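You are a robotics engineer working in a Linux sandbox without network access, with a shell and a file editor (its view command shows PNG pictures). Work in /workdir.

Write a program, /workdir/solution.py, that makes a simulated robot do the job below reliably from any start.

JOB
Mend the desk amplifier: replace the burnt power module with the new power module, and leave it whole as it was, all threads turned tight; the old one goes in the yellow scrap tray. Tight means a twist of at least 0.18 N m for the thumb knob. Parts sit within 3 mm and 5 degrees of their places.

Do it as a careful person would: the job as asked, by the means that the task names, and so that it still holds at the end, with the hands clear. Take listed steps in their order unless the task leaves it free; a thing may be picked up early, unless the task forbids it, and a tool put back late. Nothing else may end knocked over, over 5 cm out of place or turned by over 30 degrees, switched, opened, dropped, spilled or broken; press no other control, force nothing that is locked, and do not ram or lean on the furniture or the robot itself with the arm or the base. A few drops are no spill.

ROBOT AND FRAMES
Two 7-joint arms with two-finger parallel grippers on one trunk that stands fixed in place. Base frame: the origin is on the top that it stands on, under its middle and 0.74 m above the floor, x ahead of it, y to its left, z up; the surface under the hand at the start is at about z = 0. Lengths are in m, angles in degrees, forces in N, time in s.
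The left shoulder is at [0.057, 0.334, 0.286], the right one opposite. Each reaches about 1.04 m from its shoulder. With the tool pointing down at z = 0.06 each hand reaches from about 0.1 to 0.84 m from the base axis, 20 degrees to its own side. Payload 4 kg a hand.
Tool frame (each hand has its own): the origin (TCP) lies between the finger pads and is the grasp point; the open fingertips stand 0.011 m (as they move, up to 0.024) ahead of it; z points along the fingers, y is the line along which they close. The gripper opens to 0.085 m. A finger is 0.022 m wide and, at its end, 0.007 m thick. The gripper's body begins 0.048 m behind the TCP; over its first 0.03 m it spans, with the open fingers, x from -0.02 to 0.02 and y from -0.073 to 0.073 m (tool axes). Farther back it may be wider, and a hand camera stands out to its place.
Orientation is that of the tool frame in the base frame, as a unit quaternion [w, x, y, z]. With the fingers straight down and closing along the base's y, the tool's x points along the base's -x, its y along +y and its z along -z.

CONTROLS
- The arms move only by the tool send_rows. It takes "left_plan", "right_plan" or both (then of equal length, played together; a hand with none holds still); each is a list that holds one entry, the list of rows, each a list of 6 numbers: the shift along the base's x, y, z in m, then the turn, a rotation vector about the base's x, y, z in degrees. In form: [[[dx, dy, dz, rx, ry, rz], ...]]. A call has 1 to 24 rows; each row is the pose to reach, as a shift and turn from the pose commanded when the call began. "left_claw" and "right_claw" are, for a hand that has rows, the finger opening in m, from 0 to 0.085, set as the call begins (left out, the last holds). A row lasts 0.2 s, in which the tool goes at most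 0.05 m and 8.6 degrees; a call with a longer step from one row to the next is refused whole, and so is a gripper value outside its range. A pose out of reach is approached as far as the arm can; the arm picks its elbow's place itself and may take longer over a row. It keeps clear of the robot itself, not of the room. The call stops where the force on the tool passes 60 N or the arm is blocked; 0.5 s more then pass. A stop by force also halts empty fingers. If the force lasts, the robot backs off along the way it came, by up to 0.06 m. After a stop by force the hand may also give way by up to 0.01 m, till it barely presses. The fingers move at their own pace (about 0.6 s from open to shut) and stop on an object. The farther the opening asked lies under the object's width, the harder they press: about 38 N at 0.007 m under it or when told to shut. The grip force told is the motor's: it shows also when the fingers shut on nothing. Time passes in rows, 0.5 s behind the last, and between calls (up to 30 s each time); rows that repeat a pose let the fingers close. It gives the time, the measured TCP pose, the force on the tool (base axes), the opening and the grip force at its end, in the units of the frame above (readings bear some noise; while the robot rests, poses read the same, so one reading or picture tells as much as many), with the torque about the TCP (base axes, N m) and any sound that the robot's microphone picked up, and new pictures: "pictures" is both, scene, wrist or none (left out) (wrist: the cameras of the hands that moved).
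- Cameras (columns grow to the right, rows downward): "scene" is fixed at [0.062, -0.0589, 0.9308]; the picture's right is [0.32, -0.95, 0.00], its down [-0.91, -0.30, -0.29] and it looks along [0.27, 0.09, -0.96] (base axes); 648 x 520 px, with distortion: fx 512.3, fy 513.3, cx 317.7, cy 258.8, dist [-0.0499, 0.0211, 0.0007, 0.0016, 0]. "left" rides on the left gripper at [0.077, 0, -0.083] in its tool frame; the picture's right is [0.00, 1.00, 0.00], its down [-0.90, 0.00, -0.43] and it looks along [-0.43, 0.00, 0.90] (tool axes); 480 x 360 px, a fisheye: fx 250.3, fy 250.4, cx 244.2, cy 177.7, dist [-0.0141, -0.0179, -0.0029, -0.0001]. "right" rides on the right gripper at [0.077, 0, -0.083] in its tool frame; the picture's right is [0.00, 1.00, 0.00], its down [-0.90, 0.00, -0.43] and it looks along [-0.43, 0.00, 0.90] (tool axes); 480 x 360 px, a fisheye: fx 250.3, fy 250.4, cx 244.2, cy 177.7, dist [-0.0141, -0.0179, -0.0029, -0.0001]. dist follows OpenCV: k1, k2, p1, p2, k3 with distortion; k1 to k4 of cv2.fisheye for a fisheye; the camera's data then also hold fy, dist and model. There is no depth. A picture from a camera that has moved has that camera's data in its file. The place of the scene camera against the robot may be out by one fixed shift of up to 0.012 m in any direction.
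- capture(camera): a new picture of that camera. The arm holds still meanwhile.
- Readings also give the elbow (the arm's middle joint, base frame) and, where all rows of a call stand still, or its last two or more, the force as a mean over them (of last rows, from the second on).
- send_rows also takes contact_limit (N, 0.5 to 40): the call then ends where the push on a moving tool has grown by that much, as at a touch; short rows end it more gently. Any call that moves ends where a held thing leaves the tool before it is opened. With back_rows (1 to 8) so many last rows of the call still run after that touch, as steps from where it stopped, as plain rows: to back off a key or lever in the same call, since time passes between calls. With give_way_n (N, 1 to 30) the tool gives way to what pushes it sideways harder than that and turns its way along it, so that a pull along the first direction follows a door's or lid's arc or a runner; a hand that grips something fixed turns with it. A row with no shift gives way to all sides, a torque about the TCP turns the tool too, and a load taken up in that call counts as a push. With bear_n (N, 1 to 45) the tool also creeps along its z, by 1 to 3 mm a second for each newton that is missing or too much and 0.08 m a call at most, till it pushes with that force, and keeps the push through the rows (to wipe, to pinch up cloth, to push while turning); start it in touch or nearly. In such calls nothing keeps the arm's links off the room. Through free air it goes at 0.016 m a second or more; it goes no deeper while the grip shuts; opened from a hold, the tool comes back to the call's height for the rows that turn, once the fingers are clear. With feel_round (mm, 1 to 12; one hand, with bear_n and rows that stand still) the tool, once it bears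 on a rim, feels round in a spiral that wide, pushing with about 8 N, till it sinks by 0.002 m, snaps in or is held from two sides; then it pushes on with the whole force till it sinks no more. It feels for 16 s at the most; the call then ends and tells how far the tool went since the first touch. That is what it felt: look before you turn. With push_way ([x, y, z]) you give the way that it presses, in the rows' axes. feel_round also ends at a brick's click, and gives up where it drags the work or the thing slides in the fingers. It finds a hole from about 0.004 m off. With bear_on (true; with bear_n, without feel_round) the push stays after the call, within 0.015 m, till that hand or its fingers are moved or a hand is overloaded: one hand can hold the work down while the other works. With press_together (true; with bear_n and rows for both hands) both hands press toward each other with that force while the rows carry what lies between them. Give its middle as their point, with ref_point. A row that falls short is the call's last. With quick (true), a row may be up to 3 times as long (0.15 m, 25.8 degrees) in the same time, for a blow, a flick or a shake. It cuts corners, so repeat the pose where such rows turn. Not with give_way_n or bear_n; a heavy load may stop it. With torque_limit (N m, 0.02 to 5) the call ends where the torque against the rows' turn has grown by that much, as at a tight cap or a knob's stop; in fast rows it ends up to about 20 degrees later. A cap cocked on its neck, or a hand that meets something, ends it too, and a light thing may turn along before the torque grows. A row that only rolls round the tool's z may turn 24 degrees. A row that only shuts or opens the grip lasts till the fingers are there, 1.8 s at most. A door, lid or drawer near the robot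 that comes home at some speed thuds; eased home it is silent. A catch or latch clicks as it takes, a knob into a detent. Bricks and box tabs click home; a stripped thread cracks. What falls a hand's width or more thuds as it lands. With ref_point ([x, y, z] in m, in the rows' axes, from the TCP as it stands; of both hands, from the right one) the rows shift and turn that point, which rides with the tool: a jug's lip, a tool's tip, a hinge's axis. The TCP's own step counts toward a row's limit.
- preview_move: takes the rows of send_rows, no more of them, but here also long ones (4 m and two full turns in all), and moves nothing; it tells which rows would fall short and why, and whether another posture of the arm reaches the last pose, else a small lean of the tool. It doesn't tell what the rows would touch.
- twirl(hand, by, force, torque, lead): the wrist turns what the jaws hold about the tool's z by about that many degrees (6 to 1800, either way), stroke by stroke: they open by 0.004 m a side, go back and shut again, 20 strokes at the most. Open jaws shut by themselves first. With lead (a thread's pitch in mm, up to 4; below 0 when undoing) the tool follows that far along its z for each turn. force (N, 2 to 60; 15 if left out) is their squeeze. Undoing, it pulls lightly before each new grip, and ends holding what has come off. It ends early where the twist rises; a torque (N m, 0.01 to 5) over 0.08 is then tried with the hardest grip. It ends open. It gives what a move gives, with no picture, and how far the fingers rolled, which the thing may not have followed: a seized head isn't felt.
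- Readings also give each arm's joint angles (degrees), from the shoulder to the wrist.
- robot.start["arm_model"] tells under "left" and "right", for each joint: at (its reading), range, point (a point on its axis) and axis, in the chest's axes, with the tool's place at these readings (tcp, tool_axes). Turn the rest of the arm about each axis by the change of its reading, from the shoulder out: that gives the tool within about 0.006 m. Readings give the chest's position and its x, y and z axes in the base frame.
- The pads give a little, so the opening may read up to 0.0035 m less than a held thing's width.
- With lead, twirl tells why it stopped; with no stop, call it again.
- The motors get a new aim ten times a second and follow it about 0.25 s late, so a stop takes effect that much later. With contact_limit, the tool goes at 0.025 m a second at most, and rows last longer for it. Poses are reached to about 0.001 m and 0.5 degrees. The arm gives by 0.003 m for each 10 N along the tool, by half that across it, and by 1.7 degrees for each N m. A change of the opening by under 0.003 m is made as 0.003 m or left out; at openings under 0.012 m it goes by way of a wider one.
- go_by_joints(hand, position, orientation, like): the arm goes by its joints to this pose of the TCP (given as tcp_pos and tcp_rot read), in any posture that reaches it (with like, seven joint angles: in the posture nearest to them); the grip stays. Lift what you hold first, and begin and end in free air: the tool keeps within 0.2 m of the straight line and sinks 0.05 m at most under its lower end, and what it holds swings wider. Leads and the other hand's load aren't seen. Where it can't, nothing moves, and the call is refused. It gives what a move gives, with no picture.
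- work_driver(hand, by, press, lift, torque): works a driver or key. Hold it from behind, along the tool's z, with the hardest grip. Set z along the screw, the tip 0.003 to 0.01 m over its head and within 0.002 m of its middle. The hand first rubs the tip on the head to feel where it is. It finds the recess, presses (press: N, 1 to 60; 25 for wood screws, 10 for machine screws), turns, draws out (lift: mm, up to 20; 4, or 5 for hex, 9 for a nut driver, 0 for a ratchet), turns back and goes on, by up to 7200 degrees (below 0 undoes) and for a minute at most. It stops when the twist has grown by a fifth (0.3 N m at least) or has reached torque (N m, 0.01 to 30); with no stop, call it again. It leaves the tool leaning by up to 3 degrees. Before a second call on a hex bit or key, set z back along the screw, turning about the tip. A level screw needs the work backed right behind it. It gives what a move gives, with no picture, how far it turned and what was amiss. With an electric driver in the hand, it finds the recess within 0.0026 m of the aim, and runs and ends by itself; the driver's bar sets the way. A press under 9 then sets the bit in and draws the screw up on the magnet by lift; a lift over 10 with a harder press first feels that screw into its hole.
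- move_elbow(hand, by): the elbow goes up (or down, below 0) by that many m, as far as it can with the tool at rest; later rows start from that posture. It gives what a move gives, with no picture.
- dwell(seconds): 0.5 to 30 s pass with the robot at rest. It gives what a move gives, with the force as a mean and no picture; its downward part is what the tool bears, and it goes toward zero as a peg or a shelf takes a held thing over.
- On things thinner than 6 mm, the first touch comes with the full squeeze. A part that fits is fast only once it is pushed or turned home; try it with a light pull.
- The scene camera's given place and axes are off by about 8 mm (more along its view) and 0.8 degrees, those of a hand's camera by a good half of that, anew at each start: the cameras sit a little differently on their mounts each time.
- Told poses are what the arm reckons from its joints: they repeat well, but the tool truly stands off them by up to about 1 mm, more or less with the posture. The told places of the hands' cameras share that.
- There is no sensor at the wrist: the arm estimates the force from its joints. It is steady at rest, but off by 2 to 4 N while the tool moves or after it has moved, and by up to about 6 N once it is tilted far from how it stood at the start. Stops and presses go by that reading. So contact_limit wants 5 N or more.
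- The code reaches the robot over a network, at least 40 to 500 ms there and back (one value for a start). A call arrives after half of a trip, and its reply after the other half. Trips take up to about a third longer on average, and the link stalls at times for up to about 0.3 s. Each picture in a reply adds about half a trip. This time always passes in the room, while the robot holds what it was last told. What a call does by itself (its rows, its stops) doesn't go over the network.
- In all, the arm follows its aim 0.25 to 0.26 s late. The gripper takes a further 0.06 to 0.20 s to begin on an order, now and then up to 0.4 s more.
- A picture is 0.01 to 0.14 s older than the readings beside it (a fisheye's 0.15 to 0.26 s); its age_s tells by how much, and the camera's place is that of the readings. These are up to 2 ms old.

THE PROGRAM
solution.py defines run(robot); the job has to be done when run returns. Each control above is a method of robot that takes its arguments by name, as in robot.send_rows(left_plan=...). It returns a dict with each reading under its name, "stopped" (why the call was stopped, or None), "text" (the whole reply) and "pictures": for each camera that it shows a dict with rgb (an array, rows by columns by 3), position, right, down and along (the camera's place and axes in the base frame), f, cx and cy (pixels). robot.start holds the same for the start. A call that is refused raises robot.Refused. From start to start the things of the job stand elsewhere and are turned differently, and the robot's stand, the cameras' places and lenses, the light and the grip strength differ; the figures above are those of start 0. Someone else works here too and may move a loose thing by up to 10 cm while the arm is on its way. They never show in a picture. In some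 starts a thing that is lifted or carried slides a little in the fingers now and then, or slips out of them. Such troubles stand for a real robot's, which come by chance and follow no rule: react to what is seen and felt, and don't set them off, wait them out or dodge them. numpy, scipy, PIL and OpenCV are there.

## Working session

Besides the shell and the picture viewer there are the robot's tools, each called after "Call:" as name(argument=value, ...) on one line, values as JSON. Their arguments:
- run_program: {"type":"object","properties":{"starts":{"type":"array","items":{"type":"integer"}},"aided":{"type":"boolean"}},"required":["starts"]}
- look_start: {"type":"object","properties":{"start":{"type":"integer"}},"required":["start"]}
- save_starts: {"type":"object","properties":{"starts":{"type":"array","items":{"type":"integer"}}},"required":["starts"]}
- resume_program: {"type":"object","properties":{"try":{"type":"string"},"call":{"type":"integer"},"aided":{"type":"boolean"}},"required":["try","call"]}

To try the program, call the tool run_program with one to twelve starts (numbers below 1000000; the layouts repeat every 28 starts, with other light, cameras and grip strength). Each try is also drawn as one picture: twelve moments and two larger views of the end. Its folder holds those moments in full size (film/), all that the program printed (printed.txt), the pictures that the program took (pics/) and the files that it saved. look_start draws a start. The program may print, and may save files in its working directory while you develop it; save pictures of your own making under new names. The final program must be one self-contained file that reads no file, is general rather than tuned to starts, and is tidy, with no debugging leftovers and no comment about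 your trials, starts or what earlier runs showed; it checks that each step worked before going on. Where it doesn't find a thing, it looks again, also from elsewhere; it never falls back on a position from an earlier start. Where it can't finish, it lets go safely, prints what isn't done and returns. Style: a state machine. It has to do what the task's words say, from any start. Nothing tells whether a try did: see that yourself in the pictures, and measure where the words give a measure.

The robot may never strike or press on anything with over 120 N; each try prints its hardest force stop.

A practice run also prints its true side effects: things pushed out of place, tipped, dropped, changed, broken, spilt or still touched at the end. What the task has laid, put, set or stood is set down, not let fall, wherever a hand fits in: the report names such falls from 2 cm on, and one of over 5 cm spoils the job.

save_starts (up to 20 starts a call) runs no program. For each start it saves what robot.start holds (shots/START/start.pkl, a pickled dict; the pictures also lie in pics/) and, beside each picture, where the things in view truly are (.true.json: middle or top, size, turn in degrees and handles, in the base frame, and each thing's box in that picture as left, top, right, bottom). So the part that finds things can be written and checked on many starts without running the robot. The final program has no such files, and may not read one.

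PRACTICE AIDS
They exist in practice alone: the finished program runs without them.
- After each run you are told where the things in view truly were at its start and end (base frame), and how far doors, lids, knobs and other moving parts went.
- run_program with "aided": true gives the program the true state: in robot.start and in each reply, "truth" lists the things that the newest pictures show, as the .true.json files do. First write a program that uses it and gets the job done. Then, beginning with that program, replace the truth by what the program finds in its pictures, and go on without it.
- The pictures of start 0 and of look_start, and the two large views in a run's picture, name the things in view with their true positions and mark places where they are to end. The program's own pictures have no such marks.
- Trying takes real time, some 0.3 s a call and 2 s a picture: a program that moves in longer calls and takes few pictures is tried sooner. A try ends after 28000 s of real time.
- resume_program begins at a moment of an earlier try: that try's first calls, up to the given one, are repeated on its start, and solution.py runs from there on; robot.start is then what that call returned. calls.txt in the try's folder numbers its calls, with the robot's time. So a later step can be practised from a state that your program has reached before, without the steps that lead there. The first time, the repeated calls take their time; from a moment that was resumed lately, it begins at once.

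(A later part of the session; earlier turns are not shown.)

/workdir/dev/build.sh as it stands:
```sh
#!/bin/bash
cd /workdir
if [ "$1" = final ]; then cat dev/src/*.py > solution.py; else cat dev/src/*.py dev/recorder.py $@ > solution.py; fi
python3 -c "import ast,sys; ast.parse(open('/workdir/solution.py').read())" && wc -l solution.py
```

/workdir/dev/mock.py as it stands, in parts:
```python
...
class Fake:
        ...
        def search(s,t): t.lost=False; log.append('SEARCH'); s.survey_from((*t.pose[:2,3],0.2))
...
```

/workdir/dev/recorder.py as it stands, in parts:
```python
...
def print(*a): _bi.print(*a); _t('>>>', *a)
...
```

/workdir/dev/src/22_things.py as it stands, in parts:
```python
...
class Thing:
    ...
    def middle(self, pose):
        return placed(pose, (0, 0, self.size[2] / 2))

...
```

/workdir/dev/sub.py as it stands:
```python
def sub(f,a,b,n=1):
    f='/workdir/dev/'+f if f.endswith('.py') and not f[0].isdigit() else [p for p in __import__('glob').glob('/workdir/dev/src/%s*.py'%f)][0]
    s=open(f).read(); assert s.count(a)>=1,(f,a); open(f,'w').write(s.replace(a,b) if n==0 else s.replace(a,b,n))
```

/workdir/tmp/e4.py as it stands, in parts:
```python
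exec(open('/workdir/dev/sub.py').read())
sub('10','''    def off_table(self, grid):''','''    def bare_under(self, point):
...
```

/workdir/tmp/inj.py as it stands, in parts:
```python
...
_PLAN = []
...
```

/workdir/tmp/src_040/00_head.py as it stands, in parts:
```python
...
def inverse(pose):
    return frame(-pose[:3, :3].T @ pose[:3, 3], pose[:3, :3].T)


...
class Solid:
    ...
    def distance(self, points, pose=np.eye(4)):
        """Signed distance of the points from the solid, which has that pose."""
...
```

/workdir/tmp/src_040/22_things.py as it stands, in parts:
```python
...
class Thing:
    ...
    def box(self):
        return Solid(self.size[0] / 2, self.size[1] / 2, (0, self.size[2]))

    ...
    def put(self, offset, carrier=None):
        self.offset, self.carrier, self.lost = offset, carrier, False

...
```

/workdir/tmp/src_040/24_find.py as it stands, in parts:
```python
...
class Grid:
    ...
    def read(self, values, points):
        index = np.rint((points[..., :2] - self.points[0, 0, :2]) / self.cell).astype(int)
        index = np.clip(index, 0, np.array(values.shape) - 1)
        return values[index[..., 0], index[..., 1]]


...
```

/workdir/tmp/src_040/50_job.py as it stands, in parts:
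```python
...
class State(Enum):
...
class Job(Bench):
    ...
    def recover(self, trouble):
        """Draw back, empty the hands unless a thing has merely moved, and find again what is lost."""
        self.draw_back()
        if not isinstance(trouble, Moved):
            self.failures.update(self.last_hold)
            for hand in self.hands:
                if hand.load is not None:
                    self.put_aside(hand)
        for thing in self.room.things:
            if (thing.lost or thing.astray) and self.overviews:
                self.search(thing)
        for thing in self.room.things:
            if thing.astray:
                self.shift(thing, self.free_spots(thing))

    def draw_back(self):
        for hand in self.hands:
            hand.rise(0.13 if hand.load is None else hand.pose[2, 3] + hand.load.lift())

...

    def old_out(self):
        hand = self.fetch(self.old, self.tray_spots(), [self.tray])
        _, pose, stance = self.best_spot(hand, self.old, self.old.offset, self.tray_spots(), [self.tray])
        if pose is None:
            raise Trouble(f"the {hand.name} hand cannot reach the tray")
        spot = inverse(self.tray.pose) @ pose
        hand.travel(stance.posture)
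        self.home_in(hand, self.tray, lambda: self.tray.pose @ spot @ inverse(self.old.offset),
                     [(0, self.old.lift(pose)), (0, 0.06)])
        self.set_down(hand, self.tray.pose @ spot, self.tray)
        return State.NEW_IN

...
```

```bash
cd /workdir && cat > tmp/e5.py <<'EOF'
exec(open('/workdir/dev/sub.py').read())
sub('50','''                self.search(thing)
        for thing in self.room.things:
            if thing.astray:
''','''                self.search(thing)
        if self.tries[State.OLD_OUT] > self.TRIES // 2:
            self.leave_in_tray()
        for thing in self.room.things:
            if thing.astray:
''')
sub('50','''    def draw_back(self):
''','''    def leave_in_tray(self):
        """The burnt module may stay as it lies if it has fallen into the tray and is hard to take up again."""
        x, y, _ = self.old.middle(self.old.pose)
        if self.old.carrier is None and self.tray.box.distance((x, y, 0.02), self.tray.pose) < -0.01:
            self.old.put(inverse(self.tray.pose) @ self.old.pose, self.tray)

    def draw_back(self):
''')
sub('50','''    def old_out(self):
''','''    def old_out(self):
        if self.old.carrier is self.tray:
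            return State.NEW_IN
''')
EOF
python3 tmp/e5.py; awk 'length>120' dev/src/*.py; python3 dev/mock.py 0 7; grep -n "likeness\|LEAST_AGREE" dev/recorder.py tmp/inj.py; cat > tmp/x2.py <<'EOF'
_run0 = _run
def _run(robot):
    rng = np.random.default_rng(int(np.asarray(robot.start['pictures']['scene']['rgb'], np.int64).sum()) + _SEED)
    for s in ('KNOB_OFF', 'LID_OFF', 'OLD_OUT', 'NEW_IN', 'LID_ON', 'KNOB_ON'):
        if rng.random() < _ODDS.get(s, 0.5):
            w = rng.choice(['lift', 'travel', 'travel', 'down'])
            _PLAN.append((s, str(w), round(float({'lift': rng.uniform(0.02, 0.1), 'travel': rng.uniform(0.05, 1), 'down': rng.uniform(0, 0.07)}[w]), 3)))
    _bi.print('PLAN', _PLAN)
    _run0(robot)
_SEED, _ODDS = 2, {'KNOB_OFF': 0.45, 'KNOB_ON': 0.45, 'OLD_OUT': 0.5, 'LID_OFF': 0.3, 'LID_ON': 0.3, 'NEW_IN': 0.45}
EOF
dev/build.sh tmp/inj.py tmp/x2.py
```

```text
The amplifier is mended.
0 sim 729 calls 138 cpu 7.1 [0.038 0.035 0.063 0.01  0.048] tw:l >(0.38 -0.04) lid:l 0.063 >(0.36 -0.17) burnt:r 0.043 >(0.25 0.20) new:l 0.036 lid:l 0.029 thumb:l 0.015 tw:r
The amplifier is mended.
7 sim 748 calls 133 cpu 6.4 [0.036 0.027 0.03  0.01  0.05 ] tw:r >(0.08 0.16) lid:r 0.063 >(0.21 -0.10) burnt:l 0.043 >(0.05 -0.20) new:r 0.036 lid:r 0.026 thumb:r 0.014 tw:r
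2167 solution.py
```

Call:
run_program(starts=[7,12,13,21,22,26,9,2,3,5,18,20], aided=true)

```text
start 7: the program ran to its end; ended at 954 s after 230 calls; force stops 0; side effects: none; picture: runs/042_start7/film.png
truly, at the start (base frame, m): amplifier case middle [0.193, 0.08, 0.04], turned 80.0 degrees; amplifier lid middle [0.192, 0.08, 0.055], turned 80.0 degrees; new power module middle [0.221, 0.289, 0.018], turned 118.0 degrees; thumb knob middle [0.192, 0.08, 0.075], turned 80.0 degrees; scrap tray top [0.05, -0.195, 0.004], turned 90.0 degrees
truly, at the end (base frame, m): amplifier case middle [0.192, 0.081, 0.04], turned 80.0 degrees; amplifier lid middle [0.191, 0.08, 0.055], turned 80.0 degrees; thumb knob middle [0.191, 0.081, 0.075], turned 126.0 degrees; burnt power module middle [0.051, -0.195, 0.022], turned -135.0 degrees; scrap tray top [0.05, -0.195, 0.004], turned 90.0 degrees
PLAN [('KNOB_OFF', 'travel', 0.41)]
INJECT ('KNOB_OFF', 'travel', 0.41) thumb knob (0.2090 0.1301 0.0955) y85.8 t0.7
While trying to unscrew the thumb knob: the thumb knob slipped out of the fingers.
While trying to unscrew the thumb knob: the thumb knob was shifted to where it can be gripped.
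The amplifier is mended.

start 12: the program ran to its end; ended at 2325 s after 505 calls; force stops 0; side effects: none; picture: runs/042_start12/film.png
truly, at the start (base frame, m): amplifier case middle [0.178, -0.03, 0.04], turned -131.0 degrees; amplifier lid middle [0.178, -0.031, 0.055], turned -131.0 degrees; new power module middle [0.099, -0.184, 0.018], turned -55.0 degrees; thumb knob middle [0.178, -0.031, 0.075], turned -131.0 degrees; scrap tray top [0.25, 0.195, 0.004], turned -90.0 degrees; leaflet middle [0.442, -0.134, 0.133], turned -103.0 degrees; yellow scrap tray middle [0.25, 0.195, 0.012], turned -90.0 degrees; lid middle [0.42, 0.47, 0.23], turned -70.0 degrees; water bottle middle [0.42, 0.47, 0.127], turned -70.0 degrees
truly, at the end (base frame, m): amplifier case middle [0.177, -0.031, 0.04], turned -131.0 degrees; amplifier lid middle [0.404, 0.204, 0.013], turned 90.0 degrees; new power module middle [0.163, -0.07, 0.029], turned 51.0 degrees; thumb knob middle [0.011, -0.071, 0.007], turned 63.0 degrees; burnt power module middle [0.249, 0.196, 0.022], turned 134.0 degrees; scrap tray top [0.25, 0.195, 0.004], turned -90.0 degrees
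PLAN [('KNOB_OFF', 'travel', 0.368), ('OLD_OUT', 'travel', 0.878), ('NEW_IN', 'travel', 0.858)]
INJECT ('KNOB_OFF', 'travel', 0.368) thumb knob (0.2583 0.0030 0.0997) y-79.1 t1.7
While trying to unscrew the thumb knob: the thumb knob slipped out of the fingers.
While trying to unscrew the thumb knob: the thumb knob was let go before it stood upright.
While trying to unscrew the thumb knob: the thumb knob slipped out of the fingers.
INJECT ('OLD_OUT', 'travel', 0.878) burnt module (0.2406 0.1671 0.0985) y-95.7 t0.3
While trying to put the burnt module into the scrap tray: the burnt module slipped out of the fingers.
While trying to put the burnt module into the scrap tray: the burnt module was shifted to where it can be gripped.
INJECT ('NEW_IN', 'travel', 0.858) new module (0.1440 -0.0814 0.0948) y-172.4 t0.5
While trying to plug the new module in: the new module slipped out of the fingers.
While trying to plug the new module in: no hand can get at the new module.
While trying to plug the new module in: no hand can get at the new module.
While trying to plug the new module in: no hand can get at the new module.
While trying to plug the new module in: no hand can get at the new module.
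While trying to plug the new module in: no hand can get at the new module.
While trying to plug the new module in: no hand can get at the new module.
While trying to plug the new module in: no hand can get at the new module.
While trying to plug the new module in: no hand can get at the new module.
While trying to plug the new module in: no hand can get at the new module.
While trying to plug the new module in: no hand can get at the new module.
While trying to plug the new module in: no hand can get at the new module.
While trying to plug the new module in: no hand can get at the new module.
While trying to plug the new module in: no hand can get at the new module.
While trying to plug the new module in: no hand can get at the new module.
While trying to plug the new module in: no hand can get at the new module.
Not done: plug the new module in; put the lid back on; set the thumb knob on its stud; turn the thumb knob tight.

start 13: the program ran to its end; ended at 971 s after 266 calls; force stops 0; side effects: none; picture: runs/042_start13/film.png
truly, at the start (base frame, m): amplifier case middle [0.237, -0.029, 0.04], turned -123.0 degrees; amplifier lid middle [0.237, -0.029, 0.055], turned -123.0 degrees; new power module middle [0.178, -0.257, 0.018], turned -136.0 degrees; thumb knob middle [0.237, -0.029, 0.075], turned -123.0 degrees; scrap tray top [0.25, 0.195, 0.004], turned -90.0 degrees; leaflet middle [0.528, 0.029, 0.133], turned -79.0 degrees; lid middle [0.42, 0.47, 0.23], turned -70.0 degrees; yellow scrap tray middle [0.25, 0.195, 0.012], turned -90.0 degrees; water bottle middle [0.42, 0.47, 0.127], turned -70.0 degrees
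truly, at the end (base frame, m): amplifier case middle [0.236, -0.029, 0.04], turned -123.0 degrees; amplifier lid middle [0.236, -0.03, 0.055], turned -123.0 degrees; new power module middle [0.215, -0.063, 0.025], turned -123.0 degrees; thumb knob middle [0.237, -0.03, 0.075], turned -121.0 degrees; burnt power module middle [0.25, 0.195, 0.022], turned -91.0 degrees; scrap tray top [0.25, 0.196, 0.004], turned -90.0 degrees
truly, parts that move: kitchen scale tare button slides from 0 (shut) to 2 (open) mm: -0 at the start, -0 to -0 on the way, -0 at the end
PLAN [('LID_ON', 'travel', 0.588)]
INJECT ('LID_ON', 'travel', 0.588) lid (0.2517 -0.0873 0.1261) y57.8 t0.1
While trying to put the lid back on: the lid slipped out of the fingers.
While trying to put the lid back on: the lid was shifted to where it can be gripped.
While trying to put the lid back on: the lid stands elsewhere now.
The amplifier is mended.

start 21: the program ran to its end; ended at 3531 s after 930 calls; force stops 0; side effects: none; picture: runs/042_start21/film.png
truly, at the start (base frame, m): amplifier case middle [0.215, -0.047, 0.04], turned 77.0 degrees; amplifier lid middle [0.214, -0.046, 0.055], turned 77.0 degrees; new power module middle [-0.002, 0.095, 0.018], turned 103.0 degrees; thumb knob middle [0.214, -0.046, 0.075], turned 77.0 degrees; scrap tray top [0.05, -0.195, 0.004], turned 90.0 degrees
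truly, at the end (base frame, m): amplifier case middle [0.215, -0.046, 0.04], turned 73.0 degrees; amplifier lid middle [0.215, -0.046, 0.055], turned 73.0 degrees; thumb knob middle [0.214, -0.046, 0.075], turned -113.0 degrees; burnt power module middle [0.05, -0.195, 0.022], turned -135.0 degrees; scrap tray top [0.05, -0.195, 0.004], turned 90.0 degrees
truly, parts that move: kitchen scale tare button slides from 0 (shut) to 2 (open) mm: -0 at the start, -0 to -0 on the way, -0 at the end; top desk drawer slides from 0 (shut) to 360 (open) mm: 0 at the start, 0 to 0 on the way, 0 at the end
) thumb knob (0.2117 -0.1798 0.0694) y-120.0 t0.1
While trying to unscrew the thumb knob: the thumb knob slipped out of the fingers.
INJECT ('LID_OFF', 'down', 0.009) lid (0.2120 0.1318 0.0202) y-0.1 t0.1
While trying to take the lid off: the lid slipped out of the fingers.
INJECT ('OLD_OUT', 'travel', 0.643) burnt module (0.1316 -0.1384 0.0979) y57.4 t0.1
While trying to put the burnt module into the scrap tray: the burnt module slipped out of the fingers.
While trying to put the burnt module into the scrap tray: the burnt module slipped out of the fingers.
While trying to put the burnt module into the scrap tray: the fingers did not close on the burnt module as they should.
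While trying to put the burnt module into the scrap tray: the burnt module was let go before it stood upright.
While trying to put the burnt module into the scrap tray: the right arm has no free way.
While trying to put the burnt module into the scrap tray: the burnt module was let go before it stood upright.
While trying to plug the new module in: the new module was shifted to where it can be gripped.
While trying to plug the new module in: the new module slipped out of the fingers.
While trying to plug the new module in: the new module was let go before it stood upright.
While trying to plug the new module in: the new module slipped out of the fingers.
While trying to set the thumb knob on its stud: the thumb knob slipped out of the fingers.
While trying to set the thumb knob on its stud: the thumb knob was shifted to where it can be gripped.
While trying to set the thumb knob on its stud: the thumb knob is not where it was put.
While trying to set the thumb knob on its stud: the thumb knob was shifted to where it can be gripped.
While trying to set the thumb knob on its stud: the thumb knob is not where it was put.
While trying to set the thumb knob on its stud: no hand can get at the thumb knob.
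While trying to set the thumb knob on its stud: the thumb knob was shifted to where it can be gripped.
While trying to set the thumb knob on its stud: the thumb knob is not where it was put.
While trying to set the thumb knob on its stud: no hand can get at the thumb knob.
While trying to set the thumb knob on its stud: the thumb knob was let go before it stood upright.
While trying to set the thumb knob on its stud: the thumb knob was let go before it stood upright.
While trying to set the thumb knob on its stud: the thumb knob was let go before it stood upright.
The amplifier is mended.

start 22: the program ran to its end; ended at 2148 s after 582 calls; force stops 0; side effects: none; picture: runs/042_start22/film.png
truly, at the start (base frame, m): amplifier case middle [0.22, 0.071, 0.04], turned 60.0 degrees; amplifier lid middle [0.22, 0.072, 0.055], turned 60.0 degrees; new power module middle [0.071, 0.129, 0.018], turned -2.0 degrees; thumb knob middle [0.22, 0.072, 0.075], turned 60.0 degrees; scrap tray top [0.05, -0.195, 0.004], turned 90.0 degrees
truly, at the end (base frame, m): amplifier case middle [0.22, 0.072, 0.04], turned 60.0 degrees; amplifier lid middle [0.22, 0.072, 0.055], turned 60.0 degrees; thumb knob middle [0.22, 0.072, 0.075], turned 150.0 degrees; burnt power module middle [0.05, -0.194, 0.022], turned -135.0 degrees; scrap tray top [0.05, -0.195, 0.004], turned 90.0 degrees
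truly, parts that move: top desk drawer slides from 0 (shut) to 360 (open) mm: 0 at the start, 0 to 0 on the way, 0 at the end
PLAN [('KNOB_OFF', 'travel', 0.148), ('OLD_OUT', 'travel', 0.689), ('LID_ON', 'lift', 0.065), ('KNOB_ON', 'travel', 0.334)]
INJECT ('KNOB_OFF', 'travel', 0.148) thumb knob (0.2225 0.0928 0.0985) y93.0 t0.6
While trying to unscrew the thumb knob: the thumb knob slipped out of the fingers.
While trying to unscrew the thumb knob: the thumb knob was shifted to where it can be gripped.
INJECT ('OLD_OUT', 'travel', 0.689) burnt module (0.1481 -0.1200 0.1000) y173.6 t1.3
While trying to put the burnt module into the scrap tray: the burnt module slipped out of the fingers.
While trying to plug the new module in: the new module slipped out of the fingers.
While trying to plug the new module in: the new module was let go before it stood upright.
While trying to plug the new module in: the right arm has no free way.
While trying to plug the new module in: the new module was let go before it stood upright.
While trying to plug the new module in: the new module slipped out of the fingers.
While trying to plug the new module in: the new module was let go before it stood upright.
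While trying to plug the new module in: the new module was let go before it stood upright.
While trying to plug the new module in: the new module stands elsewhere now.
While trying to plug the new module in: the new module stands elsewhere now.
While trying to plug the new module in: the new module was shifted to where it can be gripped.
INJECT ('LID_ON', 'lift', 0.065) lid (0.2239 -0.1203 0.0661) y179.7 t0.0
While trying to put the lid back on: the lid slipped out of the fingers.
INJECT ('KNOB_ON', 'travel', 0.334) thumb knob (0.2343 0.1743 0.0974) y-120.0 t0.8
While trying to set the thumb knob on its stud: the thumb knob slipped out of the fingers.
While trying to set the thumb knob on its stud: the thumb knob was shifted to where it can be gripped.
The amplifier is mended.

start 26: the program ran to its end; ended at 1178 s after 300 calls; force stops 0; side effects: none; picture: runs/042_start26/film.png
truly, at the start (base frame, m): amplifier case middle [0.155, -0.023, 0.04], turned -13.0 degrees; amplifier lid middle [0.155, -0.022, 0.055], turned -13.0 degrees; new power module middle [0.039, -0.164, 0.018], turned 167.0 degrees; thumb knob middle [0.155, -0.022, 0.075], turned -13.0 degrees; scrap tray top [0.25, 0.195, 0.004], turned -90.0 degrees; leaflet middle [0.43, 0.011, 0.133], turned -87.0 degrees; lid middle [0.42, 0.47, 0.23], turned -70.0 degrees; yellow scrap tray middle [0.25, 0.195, 0.012], turned -90.0 degrees; water bottle middle [0.42, 0.47, 0.127], turned -70.0 degrees
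truly, at the end (base frame, m): amplifier case middle [0.155, -0.024, 0.04], turned -14.0 degrees; amplifier lid middle [0.156, -0.023, 0.055], turned -14.0 degrees; thumb knob middle [0.155, -0.023, 0.075], turned -114.0 degrees; burnt power module middle [0.25, 0.195, 0.022], turned -45.0 degrees; scrap tray top [0.25, 0.195, 0.004], turned -90.0 degrees
truly, parts that move: kitchen scale tare button slides from 0 (shut) to 2 (open) mm: -0 at the start, -0 to -0 on the way, -0 at the end
PLAN [('KNOB_OFF', 'travel', 0.34), ('OLD_OUT', 'down', 0.06)]
INJECT ('KNOB_OFF', 'travel', 0.34) thumb knob (0.1593 -0.0411 0.1167) y-135.4 t1.5
While trying to unscrew the thumb knob: the thumb knob slipped out of the fingers.
While trying to unscrew the thumb knob: the thumb knob was shifted to where it can be gripped.
INJECT ('OLD_OUT', 'down', 0.06) burnt module (0.2495 0.1948 0.0756) y0.0 t0.1
While trying to put the burnt module into the scrap tray: the burnt module slipped out of the fingers.
While trying to put the burnt module into the scrap tray: the burnt module was shifted to where it can be gripped.
The amplifier is mended.

start 9: the program ran to its end; ended at 1285 s after 364 calls; force stops 0; side effects: amp module burnt was dropped, not set down; picture: runs/042_start9/film.png
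truly, at the start (base frame, m): amplifier case middle [0.258, 0.008, 0.04], turned -117.0 degrees; amplifier lid middle [0.259, 0.008, 0.055], turned -117.0 degrees; new power module middle [0.093, -0.063, 0.018], turned -165.0 degrees; thumb knob middle [0.259, 0.008, 0.075], turned -117.0 degrees; scrap tray top [0.25, 0.195, 0.004], turned -90.0 degrees; lid middle [0.42, 0.47, 0.23], turned -70.0 degrees; leaflet middle [0.502, 0.102, 0.133], turned -82.0 degrees; water bottle middle [0.42, 0.47, 0.127], turned -70.0 degrees; yellow scrap tray middle [0.25, 0.195, 0.012], turned -90.0 degrees; mug middle [0.28, 0.48, 0.068], turned -120.0 degrees; parts bin middle [0.62, 0.5, 0.083], turned -90.0 degrees
truly, at the end (base frame, m): amplifier case middle [0.258, 0.008, 0.04], turned -118.0 degrees; amplifier lid middle [0.258, 0.008, 0.055], turned -118.0 degrees; thumb knob middle [0.258, 0.008, 0.075], turned -87.0 degrees; burnt power module middle [0.25, 0.199, 0.022], turned 135.0 degrees; scrap tray top [0.249, 0.199, 0.004], turned -90.0 degrees
truly, parts that move: kitchen scale tare button slides from 0 (shut) to 2 (open) mm: -0 at the start, -0 to -0 on the way, -0 at the end
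PLAN [('OLD_OUT', 'travel', 0.463), ('KNOB_ON', 'lift', 0.073)]
INJECT ('OLD_OUT', 'travel', 0.463) burnt module (0.2601 0.1189 0.1153) y-165.4 t1.1
While trying to put the burnt module into the scrap tray: the burnt module slipped out of the fingers.
While trying to put the burnt module into the scrap tray: the burnt module was shifted to where it can be gripped.
While trying to put the burnt module into the scrap tray: the burnt module was shifted to where it can be gripped.
While trying to plug the new module in: the new module was shifted to where it can be gripped.
INJECT ('KNOB_ON', 'lift', 0.073) thumb knob (0.1524 0.0728 0.0725) y150.5 t0.0
While trying to set the thumb knob on its stud: the thumb knob slipped out of the fingers.
While trying to set the thumb knob on its stud: the thumb knob was shifted to where it can be gripped.
The amplifier is mended.

start 2: the program ran to its end; ended at 1758 s after 466 calls; force stops 0; side effects: none; picture: runs/042_start2/film.png
truly, at the start (base frame, m): amplifier case middle [0.207, -0.037, 0.04], turned -9.0 degrees; amplifier lid middle [0.207, -0.036, 0.055], turned -9.0 degrees; new power module middle [0.066, -0.22, 0.018], turned 94.0 degrees; thumb knob middle [0.207, -0.036, 0.075], turned -9.0 degrees; scrap tray top [0.25, 0.195, 0.004], turned -90.0 degrees; leaflet middle [0.463, -0.02, 0.133], turned -98.0 degrees; yellow scrap tray middle [0.25, 0.195, 0.012], turned -90.0 degrees; lid middle [0.42, 0.47, 0.23], turned -70.0 degrees; water bottle middle [0.42, 0.47, 0.127], turned -70.0 degrees
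truly, at the end (base frame, m): amplifier case middle [0.207, -0.037, 0.04], turned -9.0 degrees; amplifier lid middle [0.236, -0.216, 0.013], turned -180.0 degrees; new power module middle [0.056, -0.144, 0.018], turned 0.0 degrees; thumb knob middle [0.308, 0.072, 0.007], turned 16.0 degrees; burnt power module middle [0.25, 0.195, 0.022], turned 0.0 degrees; scrap tray top [0.25, 0.195, 0.004], turned -90.0 degrees
truly, parts that move: kitchen scale tare button slides from 0 (shut) to 2 (open) mm: -0 at the start, -0 to -0 on the way, -0 at the end; top desk drawer slides from 0 (shut) to 360 (open) mm: 0 at the start, 0 to 0 on the way, 0 at the end
PLAN [('NEW_IN', 'travel', 0.352)]
INJECT ('NEW_IN', 'travel', 0.352) new module (0.1268 -0.0413 0.1367) y57.7 t20.9
While trying to plug the new module in: the new module slipped out of the fingers.
While trying to plug the new module in: go_by_joints was refused: it found no way there; nothing moved.
While trying to plug the new module in: go_by_joints was refused: it found no way there; nothing moved.
While trying to plug the new module in: go_by_joints was refused: it found no way there; nothing moved.
While trying to plug the new module in: go_by_joints was refused: it found no way there; nothing moved.
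While trying to plug the new module in: go_by_joints was refused: it found no way there; nothing moved.
While trying to plug the new module in: go_by_joints was refused: it found no way there; nothing moved.
While trying to plug the new module in: go_by_joints was refused: it found no way there; nothing moved.
While trying to plug the new module in: go_by_joints was refused: it found no way there; nothing moved.
While trying to plug the new module in: go_by_joints was refused: it found no way there; nothing moved.
While trying to plug the new module in: go_by_joints was refused: it found no way there; nothing moved.
While trying to plug the new module in: go_by_joints was refused: it found no way there; nothing moved.
While trying to plug the new module in: go_by_joints was refused: it found no way there; nothing moved.
While trying to plug the new module in: go_by_joints was refused: it found no way there; nothing moved.
While trying to plug the new module in: the new module was let go before it stood upright.
While trying to plug the new module in: the new module was let go before it stood upright.
Not done: plug the new module in; put the lid back on; set the thumb knob on its stud; turn the thumb knob tight.

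start 3: the program ran to its end; ended at 1984 s after 510 calls; force stops 0; side effects: none; picture: runs/042_start3/film.png
truly, at the start (base frame, m): amplifier case middle [0.198, -0.006, 0.04], turned -67.0 degrees; amplifier lid middle [0.199, -0.006, 0.055], turned -67.0 degrees; new power module middle [0.039, -0.147, 0.018], turned -159.0 degrees; thumb knob middle [0.199, -0.006, 0.075], turned -67.0 degrees; scrap tray top [0.2, 0.195, 0.004], turned -90.0 degrees; leaflet middle [0.466, -0.036, 0.133], turned -75.0 degrees; lid middle [0.37, 0.47, 0.23], turned -70.0 degrees; water bottle middle [0.37, 0.47, 0.127], turned -70.0 degrees; yellow scrap tray middle [0.2, 0.195, 0.012], turned -90.0 degrees
truly, at the end (base frame, m): amplifier case middle [0.198, -0.006, 0.04], turned -67.0 degrees; amplifier lid middle [0.198, -0.006, 0.055], turned -67.0 degrees; new power module middle [0.214, -0.043, 0.025], turned -67.0 degrees; thumb knob middle [0.198, -0.006, 0.075], turned 138.0 degrees; burnt power module middle [0.202, 0.2, 0.022], turned -179.0 degrees; scrap tray top [0.2, 0.2, 0.004], turned -89.0 degrees
truly, parts that move: kitchen scale tare button slides from 0 (shut) to 2 (open) mm: -0 at the start, -0 to -0 on the way, -0 at the end
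PLAN [('KNOB_OFF', 'travel', 0.8), ('OLD_OUT', 'travel', 0.692), ('NEW_IN', 'travel', 0.31), ('LID_ON', 'travel', 0.624)]
INJECT ('KNOB_OFF', 'travel', 0.8) thumb knob (0.2915 0.0694 0.0966) y69.6 t1.4
While trying to unscrew the thumb knob: the thumb knob slipped out of the fingers.
INJECT ('OLD_OUT', 'travel', 0.692) burnt module (0.2190 0.1254 0.0994) y-52.0 t0.3
While trying to put the burnt module into the scrap tray: the burnt module slipped out of the fingers.
While trying to put the burnt module into the scrap tray: the burnt module was let go before it stood upright.
While trying to put the burnt module into the scrap tray: the burnt module stands elsewhere now.
While trying to put the burnt module into the scrap tray: the burnt module was shifted to where it can be gripped.
INJECT ('NEW_IN', 'travel', 0.31) new module (0.1020 -0.1236 0.0953) y-131.1 t0.1
While trying to plug the new module in: the new module slipped out of the fingers.
While trying to plug the new module in: the new module is nowhere to be seen.
While trying to plug the new module in: the new module was let go before it stood upright.
INJECT ('LID_ON', 'travel', 0.624) lid (0.2821 -0.0648 0.1232) y-132.1 t0.1
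While trying to put the lid back on: the lid slipped out of the fingers.
While trying to put the lid back on: the lid slipped out of the fingers.
The amplifier is mended.

start 5: the program ran to its end; ended at 1704 s after 447 calls; force stops 0; side effects: none; picture: runs/042_start5/film.png
truly, at the start (base frame, m): amplifier case middle [0.19, 0.019, 0.04], turned -104.0 degrees; amplifier lid middle [0.19, 0.019, 0.055], turned -104.0 degrees; new power module middle [0.219, -0.153, 0.018], turned -98.0 degrees; thumb knob middle [0.19, 0.019, 0.075], turned -104.0 degrees; scrap tray top [0.25, 0.195, 0.004], turned -90.0 degrees; lid middle [0.42, 0.47, 0.23], turned -70.0 degrees; leaflet middle [0.468, -0.036, 0.133], turned -75.0 degrees; water bottle middle [0.42, 0.47, 0.127], turned -70.0 degrees; yellow scrap tray middle [0.25, 0.195, 0.012], turned -90.0 degrees; mug middle [0.28, 0.48, 0.068], turned -120.0 degrees
truly, at the end (base frame, m): amplifier case middle [0.19, 0.019, 0.04], turned -104.0 degrees; amplifier lid middle [0.19, 0.019, 0.055], turned -104.0 degrees; thumb knob middle [0.19, 0.019, 0.075], turned -140.0 degrees; burnt power module middle [0.25, 0.196, 0.022], turned -90.0 degrees; scrap tray top [0.25, 0.195, 0.004], turned -90.0 degrees
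truly, parts that move: kitchen scale tare button slides from 0 (shut) to 2 (open) mm: -0 at the start, -0 to -0 on the way, -0 at the end
PLAN [('KNOB_OFF', 'travel', 0.684), ('LID_OFF', 'down', 0.024), ('LID_ON', 'travel', 0.124), ('KNOB_ON', 'lift', 0.092)]
INJECT ('KNOB_OFF', 'travel', 0.684) thumb knob (0.2887 -0.0465 0.1173) y-118.8 t1.4
While trying to unscrew the thumb knob: the thumb knob slipped out of the fingers.
INJECT ('LID_OFF', 'down', 0.024) lid (0.2839 -0.2637 0.0357) y30.1 t0.2
While trying to take the lid off: the lid slipped out of the fingers.
INJECT ('LID_ON', 'travel', 0.124) lid (0.2598 -0.2464 0.1211) y28.7 t1.7
While trying to put the lid back on: the lid slipped out of the fingers.
INJECT ('KNOB_ON', 'lift', 0.092) thumb knob (0.2877 -0.0462 0.0922) y-118.6 t0.1
While trying to set the thumb knob on its stud: the thumb knob slipped out of the fingers.
While trying to set the thumb knob on its stud: the thumb knob was let go before it stood upright.
While trying to set the thumb knob on its stud: the thumb knob was let go before it stood upright.
While trying to set the thumb knob on its stud: the thumb knob was let go before it stood upright.
While trying to set the thumb knob on its stud: the thumb knob was let go before it stood upright.
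While trying to set the thumb knob on its stud: the thumb knob was let go before it stood upright.
The amplifier is mended.

start 18: the program ran to its end; ended at 1393 s after 381 calls; force stops 0; side effects: none; picture: runs/042_start18/film.png
truly, at the start (base frame, m): amplifier case middle [0.216, 0.021, 0.04], turned -98.0 degrees; amplifier lid middle [0.216, 0.021, 0.055], turned -98.0 degrees; new power module middle [0.068, -0.145, 0.018], turned 84.0 degrees; thumb knob middle [0.216, 0.021, 0.075], turned -98.0 degrees; scrap tray top [0.25, 0.195, 0.004], turned -90.0 degrees; lid middle [0.42, 0.47, 0.23], turned -70.0 degrees; leaflet middle [0.53, 0.06, 0.133], turned -105.0 degrees; water bottle middle [0.42, 0.47, 0.127], turned -70.0 degrees; yellow scrap tray middle [0.25, 0.195, 0.012], turned -90.0 degrees; mug middle [0.28, 0.48, 0.068], turned -120.0 degrees; parts bin middle [0.62, 0.5, 0.083], turned -90.0 degrees
truly, at the end (base frame, m): amplifier case middle [0.215, 0.02, 0.04], turned -98.0 degrees; amplifier lid middle [0.216, 0.02, 0.055], turned -98.0 degrees; thumb knob middle [0.216, 0.02, 0.075], turned -34.0 degrees; burnt power module middle [0.25, 0.197, 0.022], turned -90.0 degrees; scrap tray top [0.25, 0.196, 0.004], turned -90.0 degrees
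truly, parts that move: kitchen scale tare button slides from 0 (shut) to 2 (open) mm: -0 at the start, -0 to -0 on the way, -0 at the end
PLAN [('LID_OFF', 'down', 0.0), ('NEW_IN', 'down', 0.062), ('KNOB_ON', 'down', 0.045)]
INJECT ('LID_OFF', 'down', 0.0) lid (0.2601 -0.1562 0.0118) y179.9 t0.2
While trying to take the lid off: the lid slipped out of the fingers.
INJECT ('NEW_IN', 'down', 0.062) new module (0.2106 -0.0195 0.0890) y-98.4 t0.2
While trying to plug the new module in: the new module slipped out of the fingers.
While trying to plug the new module in: the new module was shifted to where it can be gripped.
INJECT ('KNOB_ON', 'down', 0.045) thumb knob (0.2150 0.0215 0.1327) y-8.0 t0.2
While trying to set the thumb knob on its stud: the thumb knob slipped out of the fingers.
While trying to set the thumb knob on its stud: the thumb knob was let go before it stood upright.
While trying to set the thumb knob on its stud: the thumb knob was shifted to where it can be gripped.
The amplifier is mended.

start 20: the program ran to its end; ended at 1698 s after 471 calls; force stops 0; side effects: none; picture: runs/042_start20/film.png
truly, at the start (base frame, m): amplifier case middle [0.168, -0.03, 0.04], turned 86.0 degrees; amplifier lid middle [0.167, -0.03, 0.055], turned 86.0 degrees; new power module middle [0.041, 0.19, 0.018], turned -111.0 degrees; thumb knob middle [0.167, -0.03, 0.075], turned 86.0 degrees; scrap tray top [0.05, -0.195, 0.004], turned 90.0 degrees
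truly, at the end (base frame, m): amplifier case middle [0.167, -0.029, 0.04], turned 84.0 degrees; amplifier lid middle [0.167, -0.029, 0.055], turned 84.0 degrees; thumb knob middle [0.167, -0.029, 0.075], turned 123.0 degrees; burnt power module middle [0.049, -0.195, 0.022], turned -44.0 degrees; scrap tray top [0.05, -0.195, 0.004], turned 90.0 degrees
truly, parts that move: kitchen scale tare button slides from 0 (shut) to 2 (open) mm: -0 at the start, -0 to -0 on the way, -0 at the end; top desk drawer slides from 0 (shut) to 360 (open) mm: 0 at the start, 0 to 0 on the way, 0 at the end
PLAN [('LID_OFF', 'travel', 0.339), ('OLD_OUT', 'lift', 0.051), ('NEW_IN', 'lift', 0.024)]
INJECT ('LID_OFF', 'travel', 0.339) lid (0.1751 0.0126 0.1223) y56.9 t0.1
While trying to take the lid off: the lid slipped out of the fingers.
While trying to take the lid off: the lid was shifted to where it can be gripped.
INJECT ('OLD_OUT', 'lift', 0.051) burnt module (0.1696 0.0106 0.0585) y86.7 t0.2
While trying to put the burnt module into the scrap tray: the burnt module slipped out of the fingers.
While trying to put the burnt module into the scrap tray: something lies where the burnt module was to go.
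While trying to put the burnt module into the scrap tray: something lies where the burnt module was to go.
While trying to put the burnt module into the scrap tray: the burnt module slipped out of the fingers.
INJECT ('NEW_IN', 'lift', 0.024) new module (0.0400 0.1905 0.0245) y-111.3 t0.2
While trying to plug the new module in: the new module slipped out of the fingers.
While trying to plug the new module in: the new module slipped out of the fingers.
While trying to put the lid back on: the lid slipped out of the fingers.
While trying to put the lid back on: the lid slipped out of the fingers.
While trying to put the lid back on: the lid stands elsewhere now.
The amplifier is mended.
```

```bash
cd /workdir; ls; wc -l dev/src/*.py; ls runs | tail -30
```

```text
dev
pics
runs
shots
solution.py
start0
tmp
tools_montage.py
  148 dev/src/00_head.py
  178 dev/src/10_arm.py
  218 dev/src/20_view.py
  234 dev/src/22_things.py
  146 dev/src/24_find.py
  165 dev/src/26_fallen.py
  296 dev/src/30_body.py
  389 dev/src/40_bench.py
  240 dev/src/50_job.py
 2014 total
040_start65
040_start66
040_start67
040_start68
040_start69
040_start70
041_start12
041_start13
041_start14
041_start16
041_start17
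041_start21
041_start22
041_start24
041_start25
041_start26
041_start7
041_start9
042_start12
042_start13
042_start18
042_start2
042_start20
042_start21
042_start22
042_start26
042_start3
042_start5
042_start7
042_start9
```

```bash
cd /workdir; cat dev/src/50_job.py
```

```text
# ---------------------------------------------------------------- the job

class State(Enum):
    SURVEY = "find the amplifier, the new module and the scrap tray"
    KNOB_OFF = "unscrew the thumb knob"
    LID_OFF = "take the lid off"
    OLD_OUT = "put the burnt module into the scrap tray"
    NEW_IN = "plug the new module in"
    LID_ON = "put the lid back on"
    KNOB_ON = "set the thumb knob on its stud"
    TIGHTEN = "turn the thumb knob tight"
    CLEAR = "draw the hands clear"
    DONE = "done"


class Job(Bench):
    """Each state is a method that does one step, checks it and names the next state."""

    TRIES = 16
    TIGHT = 0.30            # N m as the wrist estimates it; safely above the 0.18 N m that are asked for

    def __init__(self, robot):
        super().__init__(robot)
        self.tries = dict.fromkeys(State, 0)
        self.closed_pose = None     # the closed case looks alike end for end; this is the way round first assumed
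        self.thread, self.done_up = 0.0, 0.0        # degrees that the knob took to come off, and has gone back on

    def run(self, state=State.SURVEY):
        trouble = None
        while state is not State.DONE:
            self.tries[state] += 1
            if self.tries[state] > self.TRIES:
                return self.give_up(state)
            try:
                if trouble is not None:
                    self.recover(trouble)
                state, trouble = getattr(self, state.name.lower())(), None
            except Trouble as error:
                trouble = error
                print(f"While trying to {state.value}: {trouble}.")
                if isinstance(trouble, Missing):
                    self.tries[state] += self.TRIES // 2        # the whole search is only made twice
        print("The amplifier is mended.")

    def recover(self, trouble):
        """Draw back, empty the hands unless a thing has merely moved, and find again what is lost."""
        self.draw_back()
        if not isinstance(trouble, Moved):
            self.failures.update(self.last_hold)
            for hand in self.hands:
                if hand.load is not None:
                    self.put_aside(hand)
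        for thing in self.room.things:
            if (thing.lost or thing.astray) and self.overviews:
                self.search(thing)
        if self.tries[State.OLD_OUT] > self.TRIES // 2:
            self.leave_in_tray()
        for thing in self.room.things:
            if thing.astray:
                self.shift(thing, self.free_spots(thing))

    def leave_in_tray(self):
        """The burnt module may stay as it lies if it has fallen into the tray and is hard to take up again."""
        x, y, _ = self.old.middle(self.old.pose)
        if self.old.carrier is None and self.tray.box.distance((x, y, 0.02), self.tray.pose) < -0.01:
            self.old.put(inverse(self.tray.pose) @ self.old.pose, self.tray)

    def draw_back(self):
        for hand in self.hands:
            hand.rise(0.13 if hand.load is None else hand.pose[2, 3] + hand.load.lift())

    def give_up(self, state):
        """Say what is left, set down what is held, on a free spot or else right below, and draw back."""
        states = list(State)
        print("Not done: " + "; ".join(left.value for left in states[states.index(state):-2]) + ".")
        for hand in self.hands:
            for way_out in (self.put_aside, self.lay_down):
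                if hand.load is not None:
                    self.attempt(self.draw_back)
                    self.attempt(way_out, hand)
        self.attempt(self.draw_back)
        self.attempt(self.clear)

    @staticmethod
    def attempt(action, *arguments):
        try:
            action(*arguments)
        except Trouble as trouble:
            print(f"While letting go: {trouble}.")

    @staticmethod
    def lay_down(hand):
        hand.lower(raised(hand.aim, -0.01 - hand.load.pose[2, 3]), 8)
        hand.let_go(hand.load.pose)

    # The states

    def survey(self):
        for hand in self.hands:
            hand.park()
        lookout = self.LOOKOUTS[(self.tries[State.SURVEY] - 1) % len(self.LOOKOUTS)]
        for number, hand in enumerate(self.hands):
            if not hand.calibrated:
                views = self.look_round(hand, lookout, yaw=45 * number)
                if not self.notice(self.case, views):
                    raise Trouble("the amplifier was not seen")
                self.overviews += views
                for thing in (self.tray, self.new):
                    self.notice(thing, self.overviews)
                self.map_ground()
                self.calibrate(hand, views)
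        for thing in (self.tray, self.new):
            if not self.notice(thing, self.overviews):
                self.search(thing)
        self.map_ground()
        return State.KNOB_OFF

    def knob_off(self):
        if self.knob.carrier is self.case:
            self.unscrew(KNOB_SEAT)
        if isinstance(self.knob.carrier, Hand):
            self.put_aside(self.knob.carrier)
        return State.LID_OFF

    def lid_off(self):
        if self.lid.carrier is self.case:
            self.closed_pose = self.case.pose
        if self.lid.carrier is not None:
            self.put_aside(self.fetch(self.lid, self.free_spots(self.lid)))
        view = self.look_at(self.case)
        ways = [self.case.pose @ upright(yaw=half) for half in (0, 180)]
        shares = [share_tinted(view, placed(way, WINDINGS), YELLOW) for way in ways]
        if abs(shares[0] - shares[1]) < 0.25:
            raise Trouble("the transformer, which tells the ends of the case apart, was not seen")
        self.case.put(ways[np.argmax(shares)])
        return State.OLD_OUT

    def old_out(self):
        if self.old.carrier is self.tray:
            return State.NEW_IN
        hand = self.fetch(self.old, self.tray_spots(), [self.tray])
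        _, pose, stance = self.best_spot(hand, self.old, self.old.offset, self.tray_spots(), [self.tray])
        if pose is None:
            raise Trouble(f"the {hand.name} hand cannot reach the tray")
        spot = inverse(self.tray.pose) @ pose
        hand.travel(stance.posture)
        self.home_in(hand, self.tray, lambda: self.tray.pose @ spot @ inverse(self.old.offset),
                     [(0, self.old.lift(pose)), (0, 0.06)])
        self.set_down(hand, self.tray.pose @ spot, self.tray)
        return State.NEW_IN

    def new_in(self):
        hand = self.fit_in(self.new, MODULE_FITTING, [MODULE_SEAT])
        for force in (18, 28):
            if "snap" not in hand.sounds:
                hand.lower(raised(hand.aim, -0.012), force, 0.0005)
        if "snap" not in hand.sounds:
            raise Trouble("the new module did not snap home")
        self.release(hand, MODULE_SEAT)
        return State.LID_ON

    def lid_on(self):
        seat = LID_SEAT @ upright(yaw=180 * (turned_apart(self.case.pose, self.closed_pose) > 90))
        self.release(self.fit_in(self.lid, LID_FITTING, [seat]), seat)
        return State.KNOB_ON

    def knob_on(self):
        seats = [THREAD_START @ upright(yaw=yaw) for yaw in range(0, 360, 45)]
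        self.release(self.fit_in(self.knob, KNOB_FITTING, seats), THREAD_START)
        self.done_up = 0.0
        return State.TIGHTEN

    def tighten(self):
        """The knob is home once it has run down about as far as it ran up, and the twist has risen there."""
        hand = self.straddle_knob(self.knob.offset, 1)
        rolled, tight = hand.twirl("torque asked", self.thread + 360, by=900, force=20, lead=1.0, torque=self.TIGHT)
        self.done_up += rolled
        self.knob.put(raised(THREAD_START, max(-0.001 * self.done_up / 360, -0.0055)), self.case)
        self.release_knob(hand)
        if tight and self.done_up > 0.75 * self.thread:
            return State.CLEAR
        if not tight and self.done_up < self.thread + 360:
            raise Trouble("the turning stopped before the knob was tight")
        print("The thumb knob did not run down its thread as it should; it comes off again.")
        self.unscrew(self.knob.offset)
        return State.KNOB_ON

    def clear(self):
        for hand in self.hands:
            hand.park()
        return State.DONE

    # Helpers of the states

    def release(self, hand, seat):
        """Leave the load on this seat on the amplifier, and see that it is there."""
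        thing = hand.load
        hand.let_go(seat, self.case)
        hand.rise(0.135)
        self.confirm(hand, thing, 0.003)

    def release_knob(self, hand):
        hand.set_fingers(self.knob.grips[0].opening)
        hand.rise(0.135)
        self.track(hand, self.case)

    def unscrew(self, seat):
        """Turn the knob, which sits at that height, off its stud and lift it away."""
        hand, grip = self.straddle_knob(seat, -1), self.knob.grips[0]
        rolled, off = hand.twirl("come off", 4500, by=-1800, force=25, lead=-1.0)
        self.thread = max(self.thread, rolled)
        if not off:
            self.release_knob(hand)
            raise Trouble("the thumb knob did not come off")
        hand.take(self.knob, grip, hand.pose @ inverse(grip.pose))
        self.lift_out(hand)

    def straddle_knob(self, seat, way):
        """Bring open fingers round the knob, which sits at that height on its stud; gives the hand."""
        grip = self.knob.grips[0]
        stances = {hand: hand.twirl_stance(self.case.pose @ seat @ grip.pose, LAST_LOOK, way,
                                           touching=[self.case], opening=grip.opening) for hand in self.hands}
        able = [hand for hand in self.hands if stances[hand].usable]
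        if not able:
            raise Trouble("no arm has room to turn the thumb knob")
        hand = max(able, key=lambda hand: stances[hand].merit - hand.effort(stances[hand]))
        hand.set_fingers(grip.opening)
        hand.travel(stances[hand].posture)
        yaw = yaw_of(hand.aim)

        def goal():
            return upright(*(self.case.pose @ seat)[:3, 3], yaw) @ grip.pose

        self.home_in(hand, self.case, goal, [(0, LAST_LOOK)])
        self.come_down(hand, goal(), self.knob)
        return hand


def run(robot):
    Job(robot).run()
```

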